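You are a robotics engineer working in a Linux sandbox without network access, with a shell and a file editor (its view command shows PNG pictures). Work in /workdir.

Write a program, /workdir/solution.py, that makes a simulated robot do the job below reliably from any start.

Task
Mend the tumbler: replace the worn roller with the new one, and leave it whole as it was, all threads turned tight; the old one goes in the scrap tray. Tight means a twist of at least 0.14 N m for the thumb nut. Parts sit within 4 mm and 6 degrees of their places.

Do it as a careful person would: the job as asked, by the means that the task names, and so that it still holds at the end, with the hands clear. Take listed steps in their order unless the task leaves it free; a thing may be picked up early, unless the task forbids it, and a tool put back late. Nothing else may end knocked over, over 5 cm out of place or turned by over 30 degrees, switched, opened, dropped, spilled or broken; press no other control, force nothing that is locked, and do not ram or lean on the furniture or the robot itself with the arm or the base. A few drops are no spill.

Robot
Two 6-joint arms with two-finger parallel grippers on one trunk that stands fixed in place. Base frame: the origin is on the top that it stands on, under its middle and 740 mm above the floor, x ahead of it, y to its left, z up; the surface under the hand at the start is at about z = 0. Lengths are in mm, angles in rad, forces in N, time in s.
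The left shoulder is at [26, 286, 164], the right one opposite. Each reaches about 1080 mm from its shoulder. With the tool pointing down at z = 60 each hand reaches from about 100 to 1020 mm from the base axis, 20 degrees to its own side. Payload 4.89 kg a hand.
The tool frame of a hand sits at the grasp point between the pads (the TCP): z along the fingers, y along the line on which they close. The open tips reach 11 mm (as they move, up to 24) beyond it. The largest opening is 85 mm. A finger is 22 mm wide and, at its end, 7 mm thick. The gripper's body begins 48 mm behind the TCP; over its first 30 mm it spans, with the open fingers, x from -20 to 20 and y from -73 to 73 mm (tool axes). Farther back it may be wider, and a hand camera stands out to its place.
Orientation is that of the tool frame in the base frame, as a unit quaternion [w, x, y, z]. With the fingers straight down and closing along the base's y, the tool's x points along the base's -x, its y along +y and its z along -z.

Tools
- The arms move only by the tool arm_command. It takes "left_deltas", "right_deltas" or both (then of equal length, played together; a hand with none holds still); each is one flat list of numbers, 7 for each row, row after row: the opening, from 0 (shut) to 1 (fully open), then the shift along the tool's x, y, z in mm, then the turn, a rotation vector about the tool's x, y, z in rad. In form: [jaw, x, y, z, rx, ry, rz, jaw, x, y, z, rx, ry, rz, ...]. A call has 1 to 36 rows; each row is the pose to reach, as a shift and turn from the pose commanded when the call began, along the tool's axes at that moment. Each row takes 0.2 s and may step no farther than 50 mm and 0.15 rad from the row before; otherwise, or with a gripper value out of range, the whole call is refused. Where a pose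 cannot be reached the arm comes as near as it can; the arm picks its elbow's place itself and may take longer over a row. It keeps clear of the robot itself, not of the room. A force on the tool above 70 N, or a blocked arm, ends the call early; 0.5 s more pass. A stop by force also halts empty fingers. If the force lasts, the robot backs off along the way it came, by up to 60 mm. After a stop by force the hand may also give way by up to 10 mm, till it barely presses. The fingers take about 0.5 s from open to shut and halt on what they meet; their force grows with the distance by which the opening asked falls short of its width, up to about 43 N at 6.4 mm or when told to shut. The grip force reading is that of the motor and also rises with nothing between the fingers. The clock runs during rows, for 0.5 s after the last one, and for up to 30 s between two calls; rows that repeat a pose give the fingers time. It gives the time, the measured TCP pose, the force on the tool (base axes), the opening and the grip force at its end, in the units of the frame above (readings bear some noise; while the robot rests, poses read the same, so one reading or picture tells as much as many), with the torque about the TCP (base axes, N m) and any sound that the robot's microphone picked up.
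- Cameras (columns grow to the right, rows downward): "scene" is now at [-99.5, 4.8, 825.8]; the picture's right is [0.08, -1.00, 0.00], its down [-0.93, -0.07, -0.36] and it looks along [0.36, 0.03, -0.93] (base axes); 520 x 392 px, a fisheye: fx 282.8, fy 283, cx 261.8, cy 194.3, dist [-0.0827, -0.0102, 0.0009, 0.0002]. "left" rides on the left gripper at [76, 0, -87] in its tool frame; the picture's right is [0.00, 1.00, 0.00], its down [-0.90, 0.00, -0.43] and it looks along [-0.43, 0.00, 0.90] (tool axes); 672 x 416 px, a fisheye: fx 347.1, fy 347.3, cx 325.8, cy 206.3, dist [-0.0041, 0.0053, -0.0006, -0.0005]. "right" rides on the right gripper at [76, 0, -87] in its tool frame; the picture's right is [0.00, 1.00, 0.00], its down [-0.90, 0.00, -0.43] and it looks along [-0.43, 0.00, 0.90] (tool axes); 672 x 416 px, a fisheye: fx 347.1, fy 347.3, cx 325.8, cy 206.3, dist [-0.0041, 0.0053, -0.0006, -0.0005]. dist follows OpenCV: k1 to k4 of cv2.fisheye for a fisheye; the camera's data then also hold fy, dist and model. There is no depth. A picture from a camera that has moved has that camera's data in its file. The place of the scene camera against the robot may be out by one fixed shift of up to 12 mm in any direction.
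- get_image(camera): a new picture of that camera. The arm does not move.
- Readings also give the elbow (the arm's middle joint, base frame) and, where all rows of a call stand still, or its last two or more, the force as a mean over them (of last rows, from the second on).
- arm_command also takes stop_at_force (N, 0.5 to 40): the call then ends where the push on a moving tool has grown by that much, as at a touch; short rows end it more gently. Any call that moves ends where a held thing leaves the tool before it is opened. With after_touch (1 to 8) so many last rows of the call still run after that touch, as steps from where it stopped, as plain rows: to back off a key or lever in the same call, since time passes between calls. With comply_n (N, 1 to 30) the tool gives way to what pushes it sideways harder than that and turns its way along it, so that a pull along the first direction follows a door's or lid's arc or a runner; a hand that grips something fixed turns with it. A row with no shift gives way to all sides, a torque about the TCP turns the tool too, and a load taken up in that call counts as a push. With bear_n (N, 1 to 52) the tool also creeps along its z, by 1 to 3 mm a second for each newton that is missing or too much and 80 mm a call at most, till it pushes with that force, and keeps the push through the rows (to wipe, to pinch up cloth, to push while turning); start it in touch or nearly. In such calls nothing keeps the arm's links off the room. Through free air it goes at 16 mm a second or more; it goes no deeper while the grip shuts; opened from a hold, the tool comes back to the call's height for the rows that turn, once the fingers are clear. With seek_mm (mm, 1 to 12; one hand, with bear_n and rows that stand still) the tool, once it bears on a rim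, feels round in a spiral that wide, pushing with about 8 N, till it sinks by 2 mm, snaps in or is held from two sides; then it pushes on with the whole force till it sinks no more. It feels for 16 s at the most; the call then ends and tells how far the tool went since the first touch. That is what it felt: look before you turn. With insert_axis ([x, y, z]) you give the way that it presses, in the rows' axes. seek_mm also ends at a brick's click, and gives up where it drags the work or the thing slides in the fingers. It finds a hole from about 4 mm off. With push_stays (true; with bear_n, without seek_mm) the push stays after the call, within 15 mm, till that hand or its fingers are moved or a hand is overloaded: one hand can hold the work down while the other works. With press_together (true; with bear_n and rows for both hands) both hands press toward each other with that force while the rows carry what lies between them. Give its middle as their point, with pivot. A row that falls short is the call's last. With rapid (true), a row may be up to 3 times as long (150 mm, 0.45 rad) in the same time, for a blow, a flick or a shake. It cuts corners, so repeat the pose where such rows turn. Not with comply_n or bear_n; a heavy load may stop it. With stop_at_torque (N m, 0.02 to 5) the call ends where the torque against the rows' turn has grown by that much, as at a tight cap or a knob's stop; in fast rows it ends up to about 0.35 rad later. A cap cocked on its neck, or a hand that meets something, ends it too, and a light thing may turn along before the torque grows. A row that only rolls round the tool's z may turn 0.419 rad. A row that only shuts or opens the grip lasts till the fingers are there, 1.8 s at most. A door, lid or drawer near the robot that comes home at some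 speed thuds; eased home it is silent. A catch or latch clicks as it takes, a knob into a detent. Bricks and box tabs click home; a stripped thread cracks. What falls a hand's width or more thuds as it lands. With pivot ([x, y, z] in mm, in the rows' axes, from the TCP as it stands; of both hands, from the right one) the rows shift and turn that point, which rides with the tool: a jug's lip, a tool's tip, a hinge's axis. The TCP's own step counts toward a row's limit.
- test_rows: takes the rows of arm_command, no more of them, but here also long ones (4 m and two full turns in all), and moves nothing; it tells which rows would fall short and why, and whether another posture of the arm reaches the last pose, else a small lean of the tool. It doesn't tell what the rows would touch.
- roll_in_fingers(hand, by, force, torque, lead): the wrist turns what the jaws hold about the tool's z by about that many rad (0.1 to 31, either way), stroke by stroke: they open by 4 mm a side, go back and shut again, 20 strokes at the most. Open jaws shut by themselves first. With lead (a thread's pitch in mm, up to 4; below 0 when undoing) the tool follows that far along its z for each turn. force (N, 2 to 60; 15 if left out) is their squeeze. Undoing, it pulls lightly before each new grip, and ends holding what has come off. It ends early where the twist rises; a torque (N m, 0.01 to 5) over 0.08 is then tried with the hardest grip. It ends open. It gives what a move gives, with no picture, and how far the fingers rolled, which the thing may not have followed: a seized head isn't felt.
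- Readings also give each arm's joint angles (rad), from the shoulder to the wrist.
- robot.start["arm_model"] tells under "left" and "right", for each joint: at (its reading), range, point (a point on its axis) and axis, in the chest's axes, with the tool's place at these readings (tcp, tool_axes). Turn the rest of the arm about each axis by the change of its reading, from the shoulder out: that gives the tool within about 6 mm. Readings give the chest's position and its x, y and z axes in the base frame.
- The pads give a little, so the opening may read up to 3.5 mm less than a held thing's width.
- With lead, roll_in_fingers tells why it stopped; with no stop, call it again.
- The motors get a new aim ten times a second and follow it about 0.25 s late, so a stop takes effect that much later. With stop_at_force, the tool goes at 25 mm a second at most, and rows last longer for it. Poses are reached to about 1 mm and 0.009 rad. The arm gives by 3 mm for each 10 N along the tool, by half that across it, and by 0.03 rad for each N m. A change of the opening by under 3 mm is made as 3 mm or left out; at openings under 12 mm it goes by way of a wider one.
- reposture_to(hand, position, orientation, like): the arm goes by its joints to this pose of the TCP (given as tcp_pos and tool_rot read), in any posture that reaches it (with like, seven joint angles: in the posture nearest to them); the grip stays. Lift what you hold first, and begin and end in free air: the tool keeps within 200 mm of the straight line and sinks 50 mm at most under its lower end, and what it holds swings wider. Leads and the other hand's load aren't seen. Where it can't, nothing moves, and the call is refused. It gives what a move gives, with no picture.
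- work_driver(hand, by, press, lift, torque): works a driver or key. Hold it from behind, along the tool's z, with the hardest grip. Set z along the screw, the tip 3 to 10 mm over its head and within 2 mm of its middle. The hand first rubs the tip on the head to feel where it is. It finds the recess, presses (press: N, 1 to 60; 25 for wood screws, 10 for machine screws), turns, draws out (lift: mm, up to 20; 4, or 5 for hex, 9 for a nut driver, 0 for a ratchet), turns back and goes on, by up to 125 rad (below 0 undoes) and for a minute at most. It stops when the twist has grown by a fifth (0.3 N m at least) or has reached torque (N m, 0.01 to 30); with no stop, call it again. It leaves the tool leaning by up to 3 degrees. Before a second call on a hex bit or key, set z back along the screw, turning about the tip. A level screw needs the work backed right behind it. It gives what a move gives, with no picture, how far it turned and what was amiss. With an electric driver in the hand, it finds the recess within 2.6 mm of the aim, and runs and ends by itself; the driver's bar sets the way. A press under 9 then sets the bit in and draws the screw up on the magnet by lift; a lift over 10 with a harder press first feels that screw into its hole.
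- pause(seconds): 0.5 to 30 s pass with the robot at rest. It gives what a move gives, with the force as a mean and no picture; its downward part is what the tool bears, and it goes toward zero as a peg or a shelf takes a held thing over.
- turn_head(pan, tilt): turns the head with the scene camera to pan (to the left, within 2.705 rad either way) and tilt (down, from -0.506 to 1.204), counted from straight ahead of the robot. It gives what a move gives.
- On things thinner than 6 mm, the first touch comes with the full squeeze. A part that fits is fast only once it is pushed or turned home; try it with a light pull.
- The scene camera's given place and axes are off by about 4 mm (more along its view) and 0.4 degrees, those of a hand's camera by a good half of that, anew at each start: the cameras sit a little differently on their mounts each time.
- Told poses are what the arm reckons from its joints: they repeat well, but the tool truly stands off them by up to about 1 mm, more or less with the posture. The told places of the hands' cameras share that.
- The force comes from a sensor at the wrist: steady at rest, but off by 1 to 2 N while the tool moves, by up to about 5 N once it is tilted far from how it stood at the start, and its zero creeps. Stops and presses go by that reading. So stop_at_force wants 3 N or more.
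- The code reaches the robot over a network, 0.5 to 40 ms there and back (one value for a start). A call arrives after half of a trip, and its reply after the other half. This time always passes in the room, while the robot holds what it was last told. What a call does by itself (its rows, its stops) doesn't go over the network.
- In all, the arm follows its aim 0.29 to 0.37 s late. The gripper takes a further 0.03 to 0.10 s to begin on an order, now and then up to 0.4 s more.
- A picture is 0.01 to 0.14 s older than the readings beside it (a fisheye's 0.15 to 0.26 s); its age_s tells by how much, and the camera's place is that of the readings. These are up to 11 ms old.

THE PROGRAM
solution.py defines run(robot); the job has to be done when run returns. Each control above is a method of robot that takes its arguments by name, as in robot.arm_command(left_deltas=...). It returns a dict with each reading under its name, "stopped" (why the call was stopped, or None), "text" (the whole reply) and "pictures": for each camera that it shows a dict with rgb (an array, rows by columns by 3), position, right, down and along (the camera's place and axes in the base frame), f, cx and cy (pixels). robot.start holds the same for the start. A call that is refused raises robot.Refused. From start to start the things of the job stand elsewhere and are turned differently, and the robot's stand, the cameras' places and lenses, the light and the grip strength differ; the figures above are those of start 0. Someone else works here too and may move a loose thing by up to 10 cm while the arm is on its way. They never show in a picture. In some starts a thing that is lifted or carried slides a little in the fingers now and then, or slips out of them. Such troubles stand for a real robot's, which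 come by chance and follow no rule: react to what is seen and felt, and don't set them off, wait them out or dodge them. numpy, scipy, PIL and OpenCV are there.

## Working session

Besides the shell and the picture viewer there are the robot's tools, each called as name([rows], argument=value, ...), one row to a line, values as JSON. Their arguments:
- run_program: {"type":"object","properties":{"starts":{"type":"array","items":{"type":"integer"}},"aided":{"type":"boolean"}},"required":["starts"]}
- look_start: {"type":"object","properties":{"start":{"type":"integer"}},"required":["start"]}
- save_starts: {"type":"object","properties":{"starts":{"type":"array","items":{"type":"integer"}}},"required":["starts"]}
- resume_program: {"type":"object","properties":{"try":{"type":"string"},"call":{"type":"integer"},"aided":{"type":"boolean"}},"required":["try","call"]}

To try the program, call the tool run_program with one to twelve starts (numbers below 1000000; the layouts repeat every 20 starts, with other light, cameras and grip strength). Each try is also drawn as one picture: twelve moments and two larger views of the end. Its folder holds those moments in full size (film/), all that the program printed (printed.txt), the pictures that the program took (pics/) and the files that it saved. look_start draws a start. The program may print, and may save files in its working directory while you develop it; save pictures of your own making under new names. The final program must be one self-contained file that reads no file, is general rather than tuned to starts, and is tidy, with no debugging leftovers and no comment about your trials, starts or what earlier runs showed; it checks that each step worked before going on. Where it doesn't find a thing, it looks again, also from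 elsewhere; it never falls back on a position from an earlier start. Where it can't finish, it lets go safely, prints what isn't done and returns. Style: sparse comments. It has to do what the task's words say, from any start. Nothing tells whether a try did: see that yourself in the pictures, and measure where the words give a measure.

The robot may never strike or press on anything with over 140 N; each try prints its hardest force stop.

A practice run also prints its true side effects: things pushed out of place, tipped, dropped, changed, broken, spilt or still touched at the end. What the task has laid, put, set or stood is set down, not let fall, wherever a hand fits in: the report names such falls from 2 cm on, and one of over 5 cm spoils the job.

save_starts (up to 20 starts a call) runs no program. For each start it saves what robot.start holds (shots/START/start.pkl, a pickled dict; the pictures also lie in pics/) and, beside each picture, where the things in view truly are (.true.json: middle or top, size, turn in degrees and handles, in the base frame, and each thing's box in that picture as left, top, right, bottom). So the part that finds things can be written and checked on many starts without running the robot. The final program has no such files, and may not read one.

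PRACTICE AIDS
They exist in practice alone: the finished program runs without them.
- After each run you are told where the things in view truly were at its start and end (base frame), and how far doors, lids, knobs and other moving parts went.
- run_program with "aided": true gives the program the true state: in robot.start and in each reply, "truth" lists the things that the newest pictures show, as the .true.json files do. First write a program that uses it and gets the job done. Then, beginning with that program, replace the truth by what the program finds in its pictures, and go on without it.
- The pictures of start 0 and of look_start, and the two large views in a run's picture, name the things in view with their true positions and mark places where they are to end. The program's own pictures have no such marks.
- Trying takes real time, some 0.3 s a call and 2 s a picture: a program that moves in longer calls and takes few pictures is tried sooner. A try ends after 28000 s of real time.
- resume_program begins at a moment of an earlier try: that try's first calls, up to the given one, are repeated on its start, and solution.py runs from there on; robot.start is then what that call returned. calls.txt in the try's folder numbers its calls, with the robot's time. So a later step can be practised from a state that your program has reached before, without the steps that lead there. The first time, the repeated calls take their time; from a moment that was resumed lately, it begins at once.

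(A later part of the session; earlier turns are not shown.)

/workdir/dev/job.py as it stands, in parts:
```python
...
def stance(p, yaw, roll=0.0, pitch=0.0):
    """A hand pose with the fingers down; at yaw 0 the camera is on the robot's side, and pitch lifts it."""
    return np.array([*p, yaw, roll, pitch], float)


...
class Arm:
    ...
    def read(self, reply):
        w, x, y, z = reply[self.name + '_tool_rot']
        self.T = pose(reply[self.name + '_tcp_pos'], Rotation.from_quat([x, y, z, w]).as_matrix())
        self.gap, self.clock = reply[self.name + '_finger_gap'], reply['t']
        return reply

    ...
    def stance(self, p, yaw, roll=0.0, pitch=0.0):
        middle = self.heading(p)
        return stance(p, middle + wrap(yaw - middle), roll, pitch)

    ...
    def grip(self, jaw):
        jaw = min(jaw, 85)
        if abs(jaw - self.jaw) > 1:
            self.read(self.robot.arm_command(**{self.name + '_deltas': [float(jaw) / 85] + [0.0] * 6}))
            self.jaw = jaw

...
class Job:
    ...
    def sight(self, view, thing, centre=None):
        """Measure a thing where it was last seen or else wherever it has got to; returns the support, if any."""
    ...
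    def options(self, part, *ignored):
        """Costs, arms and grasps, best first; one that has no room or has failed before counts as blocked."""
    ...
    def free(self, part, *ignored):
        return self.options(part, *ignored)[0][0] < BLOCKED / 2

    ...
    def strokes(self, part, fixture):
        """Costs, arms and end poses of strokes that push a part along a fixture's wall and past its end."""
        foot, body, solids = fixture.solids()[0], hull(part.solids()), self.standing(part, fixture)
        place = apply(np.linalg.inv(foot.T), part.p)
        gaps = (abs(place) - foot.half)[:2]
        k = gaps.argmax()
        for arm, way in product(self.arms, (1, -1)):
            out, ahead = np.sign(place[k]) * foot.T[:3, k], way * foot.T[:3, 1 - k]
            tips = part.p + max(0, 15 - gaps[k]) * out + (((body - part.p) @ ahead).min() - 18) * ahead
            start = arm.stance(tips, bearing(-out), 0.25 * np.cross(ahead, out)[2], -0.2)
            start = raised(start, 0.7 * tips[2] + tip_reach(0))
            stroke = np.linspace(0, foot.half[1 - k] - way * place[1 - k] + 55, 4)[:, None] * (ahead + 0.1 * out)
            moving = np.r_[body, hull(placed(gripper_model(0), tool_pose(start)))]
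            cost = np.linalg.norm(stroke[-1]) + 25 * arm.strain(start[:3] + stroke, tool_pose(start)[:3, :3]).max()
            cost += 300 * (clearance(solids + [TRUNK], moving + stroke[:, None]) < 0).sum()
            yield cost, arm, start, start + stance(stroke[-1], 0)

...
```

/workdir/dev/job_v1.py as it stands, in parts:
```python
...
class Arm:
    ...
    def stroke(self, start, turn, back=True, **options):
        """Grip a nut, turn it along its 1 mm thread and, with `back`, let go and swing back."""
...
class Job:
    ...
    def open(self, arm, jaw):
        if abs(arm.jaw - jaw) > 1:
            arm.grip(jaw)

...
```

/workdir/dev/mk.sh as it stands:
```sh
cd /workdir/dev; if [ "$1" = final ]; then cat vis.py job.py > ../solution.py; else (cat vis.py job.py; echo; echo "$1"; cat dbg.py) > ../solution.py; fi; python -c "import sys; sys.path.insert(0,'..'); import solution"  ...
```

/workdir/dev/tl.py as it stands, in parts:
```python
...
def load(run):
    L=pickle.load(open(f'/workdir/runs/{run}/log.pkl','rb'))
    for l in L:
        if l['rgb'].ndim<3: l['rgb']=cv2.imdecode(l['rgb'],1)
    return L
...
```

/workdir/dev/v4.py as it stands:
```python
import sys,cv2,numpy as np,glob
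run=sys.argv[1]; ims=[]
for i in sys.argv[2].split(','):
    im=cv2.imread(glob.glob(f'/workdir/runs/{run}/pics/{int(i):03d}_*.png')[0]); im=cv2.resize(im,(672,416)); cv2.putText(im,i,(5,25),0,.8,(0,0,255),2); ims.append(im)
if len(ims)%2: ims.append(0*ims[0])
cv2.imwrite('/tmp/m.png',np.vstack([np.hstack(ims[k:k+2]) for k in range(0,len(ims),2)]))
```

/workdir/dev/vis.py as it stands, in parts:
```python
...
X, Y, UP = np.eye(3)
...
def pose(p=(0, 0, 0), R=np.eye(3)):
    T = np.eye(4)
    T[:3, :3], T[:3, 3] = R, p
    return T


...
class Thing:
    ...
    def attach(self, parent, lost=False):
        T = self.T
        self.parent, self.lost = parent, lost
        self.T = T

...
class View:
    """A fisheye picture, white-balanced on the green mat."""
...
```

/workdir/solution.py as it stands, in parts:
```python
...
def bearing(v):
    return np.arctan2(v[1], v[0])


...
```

View /tmp/m.png

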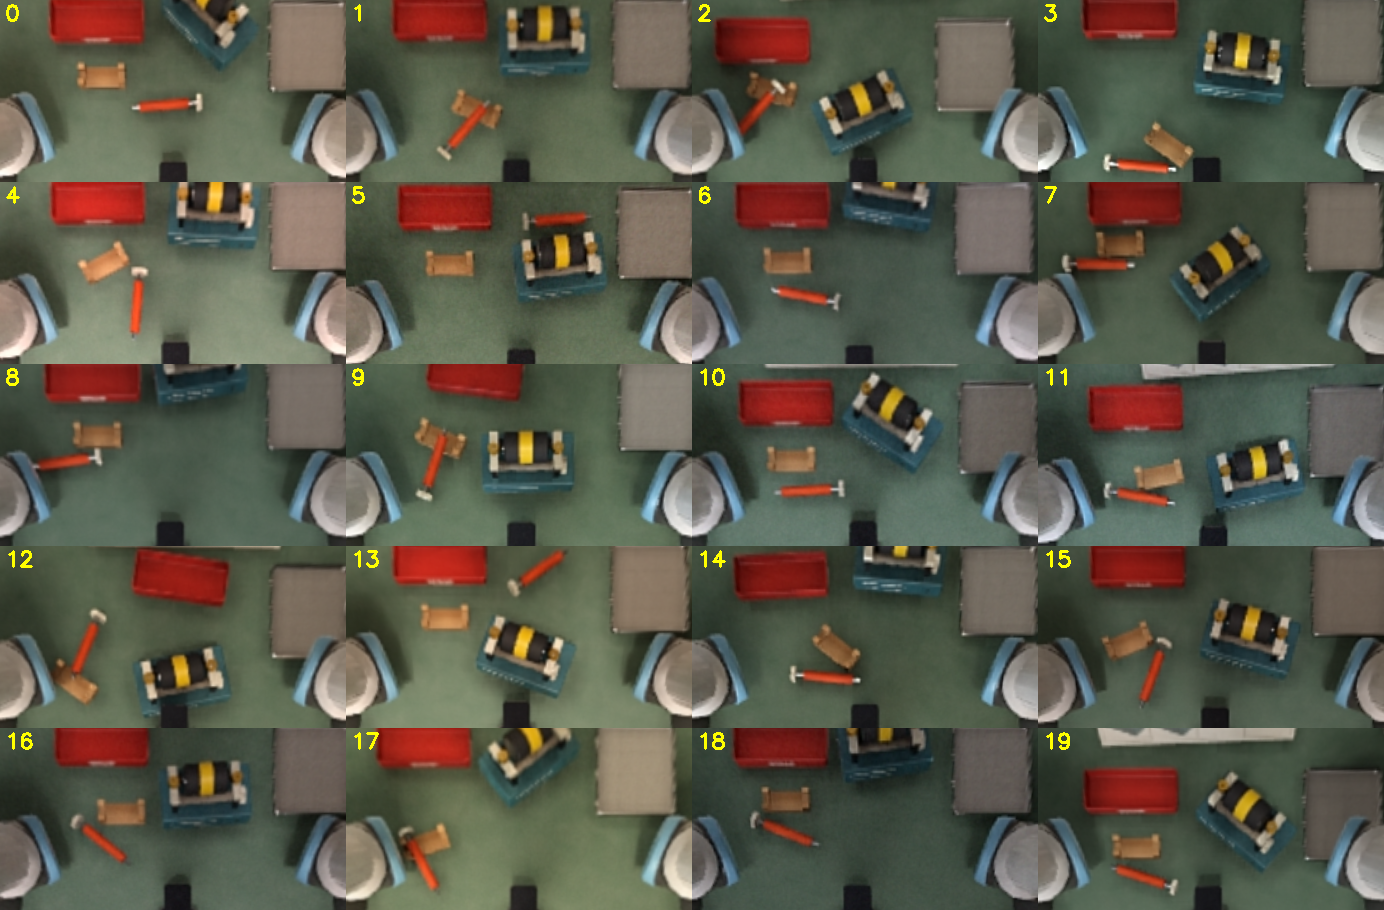

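```bash
cd /workdir/dev; cp job.py job_v6.py; python3 - <<'E'
s=open('job.py').read()
a="""        k = gaps.argmax()
"""
b="""        k, past = gaps.argmax(), 15 if part in (self.new, self.worn) else 55
"""
assert s.count(a)==1; s=s.replace(a,b)
a="way * place[1 - k] + 55, 4)"; assert s.count(a)==1
s=s.replace(a,"way * place[1 - k] + past, 4)")
open('job.py','w').write(s)
E
cat > t30.py <<'E'
import sys,pickle,json,cv2,types,numpy as np
np.set_printoptions(suppress=True,precision=1,linewidth=200)
for name in ('job_v6.py','job.py'):
    G={}; exec(open('vis.py').read()+open(name).read(),G); globals().update({k:v for k,v in G.items() if not k.startswith('__')})
    job=Job(types.SimpleNamespace(start=pickle.load(open('../shots/2/start.pkl','rb'))))
    def view(n):
        f=f'../runs/029_start102/pics/{n}'; p=json.load(open(f+'.json')); p['rgb']=cv2.imread(f+'.png')[...,::-1]; return View(p)
    for p in job.parts: p.attach(None,lost=True)
    for t,n,c in ((job.tumbler,'171_left',(187,0,0)),(job.scrap,'185_left',(350,210,0)),(job.new,'040_left',(220,230,0)),(job.worn,'185_left',(300,140,0))):
        print(t.name, round(job.sight(view(n),t,np.array(c,float)),2), t.p, np.degrees(t.yaw).round())
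    print('free',job.free(job.worn))
    for cost,arm,a,b in sorted(job.strokes(job.worn,job.scrap),key=first):
        T=job.worn.T; job.worn.T=pose((b-a)[:3]*(1-8/np.linalg.norm((b-a)[:3])))@T
        print(name,round(cost),arm.name,a[:3],b[:3],'free after',job.free(job.worn), np.array(job.options(job.worn)[0][2])); job.worn.T=T
E
python3 t30.py
```

```text
tumbler 0.5 [187.7   2.5  -1. ] -66.0
scrap tray 0.49 [354.5 211.9  -1.8] 90.0
new roller 0.68 [196.6 232.7  14.5] -44.0
worn roller 0.58 [295.3 144.6  11.4] -95.0
free False
job_v6.py 88 right [291.8 238.9  32.2] [282.3 151.8  32.2] free after True [ 0.   3.1  0.  -0.  20.   0. ]
job_v6.py 524 right [290.1  39.6  32.2] [269.7 262.7  32.2] free after True [ 0.   3.1  0.1 -0.  20.   0. ]
job_v6.py 524 left [290.1  39.6  32.2] [269.7 262.7  32.2] free after True [ 0.   3.1  0.1 -0.  20.   0. ]
job_v6.py 1073 left [291.8 238.9  32.2] [282.3 151.8  32.2] free after True [ 0.   3.1  0.  -0.  20.   0. ]
tumbler 0.5 [187.7   2.5  -1. ] -66.0
scrap tray 0.49 [354.5 211.9  -1.8] 90.0
new roller 0.68 [196.6 232.7  14.5] -44.0
worn roller 0.58 [295.3 144.6  11.4] -95.0
free False
job.py 47 right [291.8 238.9  32.2] [286.7 191.7  32.2] free after True [-28.    3.1   0.   -0.   20.    0. ]
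job.py 784 right [290.1  39.6  32.2] [273.3 222.6  32.2] free after True [ 0.   3.1  0.1 -0.  20.   0. ]
job.py 784 left [290.1  39.6  32.2] [273.3 222.6  32.2] free after True [ 0.   3.1  0.1 -0.  20.   0. ]
job.py 1033 left [291.8 238.9  32.2] [286.7 191.7  32.2] free after True [-28.    3.1   0.   -0.   20.    0. ]
```

```bash
cd /workdir/dev; python3 - <<'E'
s=open('job.py').read()
def rep(a,b):
    global s
    assert s.count(a)==1,a; s=s.replace(a,b)
rep("for arm, way in product(self.arms, (1, -1)):","for arm, way, lean in product(self.arms, (1, -1), (0.25, 0)):")
rep("""            start = arm.stance(tips, bearing(-out), 0.25 * np.cross(ahead, out)[2], -0.2)
""","""            pitch = -0.2 if lean or fixture is self.tumbler else 0
            start = arm.stance(tips, bearing(-out), lean * np.cross(ahead, out)[2], pitch)
""")
rep("moving + stroke[:, None]) < 0).sum()\n","moving + stroke[:, None]) < 0).sum() + 40 * (not lean)\n")
open('job.py','w').write(s)
E
python3 t30.py | grep '^job.py'; sh mk.sh final; diff final_029.py ../solution.py
```

```text
job.py 47 right [291.8 238.9  32.2] [286.7 191.7  32.2] free after True [-28.    3.1   0.   -0.   20.    0. ]
job.py 87 right [296.1 233.5  32.2] [291.  186.4  32.2] free after True [-28.    3.1   0.   -0.   20.    0. ]
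job.py 87 left [296.1 233.5  32.2] [291.  186.4  32.2] free after True [-28.    3.1   0.   -0.   20.    0. ]
job.py 524 right [294.5  44.9  32.2] [277.7 227.9  32.2] free after True [ 0.   3.1  0.1 -0.  20.   0. ]
job.py 524 left [294.5  44.9  32.2] [277.7 227.9  32.2] free after True [ 0.   3.1  0.1 -0.  20.   0. ]
job.py 784 right [290.1  39.6  32.2] [273.3 222.6  32.2] free after True [ 0.   3.1  0.1 -0.  20.   0. ]
job.py 784 left [290.1  39.6  32.2] [273.3 222.6  32.2] free after True [ 0.   3.1  0.1 -0.  20.   0. ]
job.py 1033 left [291.8 238.9  32.2] [286.7 191.7  32.2] free after True [-28.    3.1   0.   -0.   20.    0. ]
1239 ../solution.py
964,965c964,965
<         k = gaps.argmax()
<         for arm, way in product(self.arms, (1, -1)):
---
>         k, past = gaps.argmax(), 15 if part in (self.new, self.worn) else 55
>         for arm, way, lean in product(self.arms, (1, -1), (0.25, 0)):
968c968,969
<             start = arm.stance(tips, bearing(-out), 0.25 * np.cross(ahead, out)[2], -0.2)
---
>             pitch = -0.2 if lean or fixture is self.tumbler else 0
>             start = arm.stance(tips, bearing(-out), lean * np.cross(ahead, out)[2], pitch)
970c971
<             stroke = np.linspace(0, foot.half[1 - k] - way * place[1 - k] + 55, 4)[:, None] * (ahead + 0.1 * out)
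---
>             stroke = np.linspace(0, foot.half[1 - k] - way * place[1 - k] + past, 4)[:, None] * (ahead + 0.1 * out)
973c974
<             cost += 300 * (clearance(solids + [TRUNK], moving + stroke[:, None]) < 0).sum()
---
>             cost += 300 * (clearance(solids + [TRUNK], moving + stroke[:, None]) < 0).sum() + 40 * (not lean)
```

```bash
cd /workdir/dev; cat > /tmp/hook.py <<'E'

_survey = Job.survey
def _resumed(self):
    _survey(self)
    self.left.grip(85)
    for p in self.parts[:-1]:
        p.attach(None, lost=True); p.T = pose([300, 140, 14] if p is self.worn else self.tray.p + 10 * UP)
    self.amiss.add(self.worn)
    self.parts = [self.worn, self.new]
Job.survey = _resumed
_sl = Job.steps_left
Job.steps_left = lambda self: [s for s in _sl(self) if s[1] not in (self.barrel, *self.nuts, *self.keepers)]
E
sh mk.sh "$(cat /tmp/hook.py)"
```

```text
1339 ../solution.py
```

resume_program(try="029_start102", call=153)

```text
start 102: the program crashed; ended at 637 s after 0 calls; force stops 0; side effects: tumbler worn was dropped, not set down; picture: runs/030_start102/film.png
truly, at the start (base frame, mm): rock tumbler base middle [190.0, 2.0, 51.0], turned -66.0 degrees; black idle roller middle [208.0, 15.0, 70.0], turned -66.0 degrees; new roller middle [198.0, 231.0, 16.0], turned -44.0 degrees; bearing keeper middle [162.0, 63.0, 83.0], turned -66.0 degrees; bearing keeper middle [213.0, -50.0, 83.0], turned -66.0 degrees; tumbler barrel middle [188.0, 6.0, 101.0], turned -66.0 degrees; thumb nut middle [162.0, 63.0, 97.0], turned -66.0 degrees; thumb nut middle [213.0, -50.0, 97.0], turned -66.0 degrees; worn roller middle [170.0, -7.0, 70.0], turned -66.0 degrees; scrap tray top [351.0, 215.0, 4.0], turned -90.0 degrees; leaflet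 middle [559.0, -24.0, 133.0], turned -86.0 degrees; scrap tray middle [351.0, 215.0, 14.0], turned -90.0 degrees; address label middle [232.0, 665.0, 75.0], turned -90.0 degrees; label feeder middle [272.0, 665.0, 38.0], turned -90.0 degrees
truly, at the end (base frame, mm): rock tumbler base middle [189.0, 1.0, 51.0], turned -66.0 degrees; black idle roller middle [208.0, 14.0, 70.0], turned -66.0 degrees; new roller middle [210.0, 245.0, 16.0], turned -40.0 degrees; bearing keeper middle [268.0, -241.0, 12.0], turned -91.0 degrees; bearing keeper middle [269.0, -190.0, 12.0], turned -91.0 degrees; tumbler barrel middle [351.0, -295.0, 32.0], turned -1.0 degrees; thumb nut middle [371.0, -232.0, 10.0], turned -150.0 degrees; thumb nut middle [374.0, -192.0, 10.0], turned -151.0 degrees; worn roller middle [293.0, 142.0, 12.0], turned -95.0 degrees; scrap tray top [351.0, 215.0, 4.0], turned -90.0 degrees; roller cradle middle [245.0, 198.0, 13.0], turned -106.0 degrees; scrap tray middle [351.0, 215.0, 14.0], turned -90.0 degrees; purple amethyst sprig middle [438.0, -440.0, 36.0], turned -90.0 degrees; orange carnelian sprig middle [377.0, -440.0, 36.0], turned -90.0 degrees; red garnet sprig middle [438.0, -500.0, 36.0], turned -90.0 degrees; green aventurine sprig middle [377.0, -500.0, 36.0], turned -90.0 degrees
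Traceback (most recent call last):
  File "solution.py", line 1325, in run
    RNG = random.Random(str(robot.start['left_tcp_pos']) + str(robot.start['pictures']['scene']['rgb'].sum()) + globals().get('SEED', ''))
                                                               ~~~~~~~~~~~~~~~~~~~~~~~^^^^^^^^^
KeyError: 'scene'
```

```bash
cd /workdir/dev; sed -i "s/str(robot.start\['pictures'\]\['scene'\]\['rgb'\].sum())/str(robot.start['pictures']['scene']['rgb'].sum() if 'scene' in robot.start['pictures'] else 0)/" dbg.py; sh mk.sh "$(cat /tmp/hook.py)"
```

```text
1339 ../solution.py
```

resume_program(try="029_start102", call=153)

```text
start 102: the program ran to its end; ended at 888 s after 122 calls; force stops 0; side effects: none; picture: runs/031_start102/film.png
truly, at the start (base frame, mm): rock tumbler base middle [190.0, 2.0, 51.0], turned -66.0 degrees; black idle roller middle [208.0, 15.0, 70.0], turned -66.0 degrees; new roller middle [198.0, 231.0, 16.0], turned -44.0 degrees; bearing keeper middle [162.0, 63.0, 83.0], turned -66.0 degrees; bearing keeper middle [213.0, -50.0, 83.0], turned -66.0 degrees; tumbler barrel middle [188.0, 6.0, 101.0], turned -66.0 degrees; thumb nut middle [162.0, 63.0, 97.0], turned -66.0 degrees; thumb nut middle [213.0, -50.0, 97.0], turned -66.0 degrees; worn roller middle [170.0, -7.0, 70.0], turned -66.0 degrees; scrap tray top [351.0, 215.0, 4.0], turned -90.0 degrees; leaflet middle [559.0, -24.0, 133.0], turned -86.0 degrees; scrap tray middle [351.0, 215.0, 14.0], turned -90.0 degrees; address label middle [232.0, 665.0, 75.0], turned -90.0 degrees; label feeder middle [272.0, 665.0, 38.0], turned -90.0 degrees
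truly, at the end (base frame, mm): rock tumbler base middle [189.0, 1.0, 51.0], turned -66.0 degrees; black idle roller middle [208.0, 14.0, 70.0], turned -66.0 degrees; new roller middle [168.0, -7.0, 70.0], turned -66.0 degrees; bearing keeper middle [268.0, -241.0, 12.0], turned -91.0 degrees; bearing keeper middle [269.0, -190.0, 12.0], turned -91.0 degrees; tumbler barrel middle [351.0, -295.0, 32.0], turned -1.0 degrees; thumb nut middle [371.0, -232.0, 10.0], turned -150.0 degrees; thumb nut middle [374.0, -192.0, 10.0], turned -151.0 degrees; worn roller middle [352.0, 211.0, 16.0], turned -90.0 degrees; scrap tray top [351.0, 215.0, 4.0], turned -90.0 degrees; purple amethyst sprig middle [438.0, -440.0, 36.0], turned -90.0 degrees; orange carnelian sprig middle [377.0, -440.0, 36.0], turned -90.0 degrees; red garnet sprig middle [438.0, -500.0, 36.0], turned -90.0 degrees; green aventurine sprig middle [377.0, -500.0, 36.0], turned -90.0 degrees; orange carnelian sprig middle [316.0, -440.0, 36.0], turned -90.0 degrees; yellow citrine sprig middle [316.0, -500.0, 36.0], turned -90.0 degrees
remove worn roller: it slipped out of the fingers; The tumbler is mended.
```

```bash
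cd /workdir; cut -c1-190 runs/031_start102/out.txt | sed -n '/remove worn/,$p'; ls runs/031_start102/pics | grep png | tr '\n' ' '
```

```text
704 == remove worn roller
  731 #12 sight worn roller True q [0.0, 0.59, '..', 19, 0.59] [289.9 111.   12.2] 
  746 #13 sight worn roller True q [0.44, 0.43, '..', 23, 0.44] [290.8 111.3  11. ] 
  #14 around worn roller left [0.35] yaw 1.49 [-28.    3.1   0.   -0.   20.    0. ] 
  took [-27.7   0.   16.4] gap 19.5
   771 l [291.8  89.1 146.7] f [-0.3 -0.7 -0.7] gap 0.0 | row 4 (left): the held thing left the tool;  
remove worn roller: it slipped out of the fingers
771 == locate worn roller
  771 #15 sight worn roller True q [0.09, 0.51, '..', 21, 0.55] [294.8  99.8  14.9] 
771 == retrieve worn roller
  785 #16 sight worn roller True q [0.54] [294.9  99.   14.4] 
  #17 around worn roller left [0.3] yaw 1.50 [ 0.  0.  0. -0. 20.  0.] 
   799 l [294.6  99.4  49. ] f [ 0.1 -0.3 -0.9] gap 0.0 | row 9 (left): the held thing left the tool;  
retrieve worn roller: it slipped out of the fingers
799 == locate worn roller
  805 #18 sight worn roller True q [0.08, 0.51, '..', 17, 0.51] [293.8  99.9  12.7] 
805 == retrieve worn roller
  814 #19 sight worn roller True q [0.5] [293.8 100.   12.1] 
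  #20 around worn roller left [0.44] yaw 1.50 [ 0.   3.1  0.  -0.  20.   0. ] 
  took [ 0.5 -0.  15.3] gap 19.5
  832 #21 sight scrap tray True q [0.73, 0.73, 0.13] [351.3 214.8   0.4] 
   842 l [351.9 214.6  34.4] f [-0.2 -0.1 -1.2] gap 19.5 | row 12 (left): the force on the tool changed 
  release at [351.9 214.6  19.1]
  846 #22 sight worn roller True q [0.5] [351.8 216.1  14.8] 
846 == install new roller
  850 #23 sight new roller True q [0.62] [206.2 247.8  15.2] 
  #24 around new roller left [0.63] yaw -0.70 [ 0.   0.   0.   0.1 20.   0. ] 
  took [ 0.4 -0.  14.7] gap 19.5
  867 #25 sight tumbler True q [0.54] [187.2   5.1   0.8] 
  hold new roller [0.53] [-0.4  0.1 16.3] pitch 15.3 
   875 l [168.5  -7.2  90.9] f [-0.1  0.1 -1.1] gap 19.5 | row 15 (left): the force on the tool changed 
  bear  [-0.7  0.2  3.1  0.1 -0.1 -0.9]
  release at [ -0.2 -22.6  73.1]
  881 #26 sight tumbler True q [0.53] [186.8   5.1   0.2] 
  881 #26 sight new roller True q [0.6] [ -0.6 -22.1  70.5] 
881 == inspect worn roller
  884 #27 sight scrap tray True q [0.65, 0.65, 0.37] [352.2 215.1  -1. ] 
  884 #28 sight worn roller True q [0.61] [351.8 214.7  16.3] 
The tumbler is mended.
187_scene.png 190_left.png 192_left.png 194_left.png 196_left.png 199_right.png 201_right.png 204_right.png 206_right.png 209_right.png 213_left.png 216_left.png 219_left.png 231_right.png 235_left.png 240_left.png 248_left.png 251_left.png 255_left.png 264_left.png 267_left.png 270_left.png 277_left.png 284_left.png 287_left.png 290_left.png 296_left.png 304_left.png 307_left.png 308_left.png 
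```

```bash
cd /workdir; python3 dev/v4.py 031_start102 235,240,248,255,270,277
```

```text
(no output)
```

View /tmp/m.png

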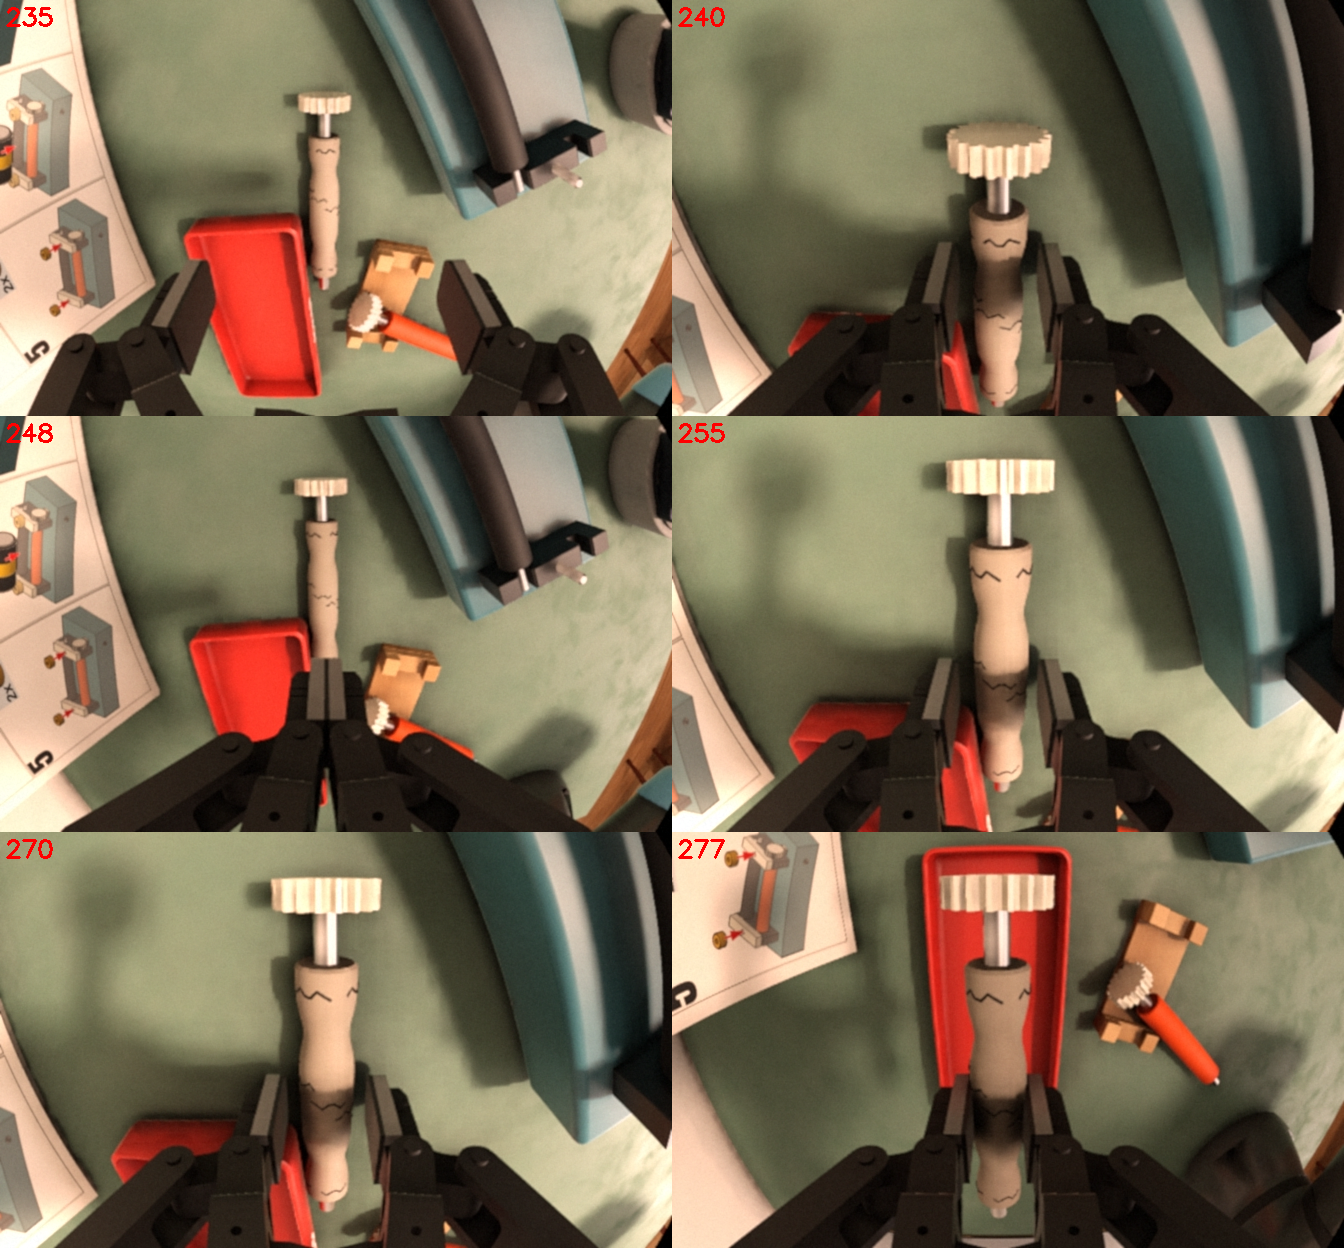

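```bash
cd /workdir/dev; sh mk.sh final; cp ../solution.py final_032.py; grep -n "pickle\|truth\|open(\|INJECT\|hook" ../solution.py; python3 -m pyflakes ../solution.py 2>&1 | head
```

```text
1239 ../solution.py
python3.13: No module named pyflakes
```

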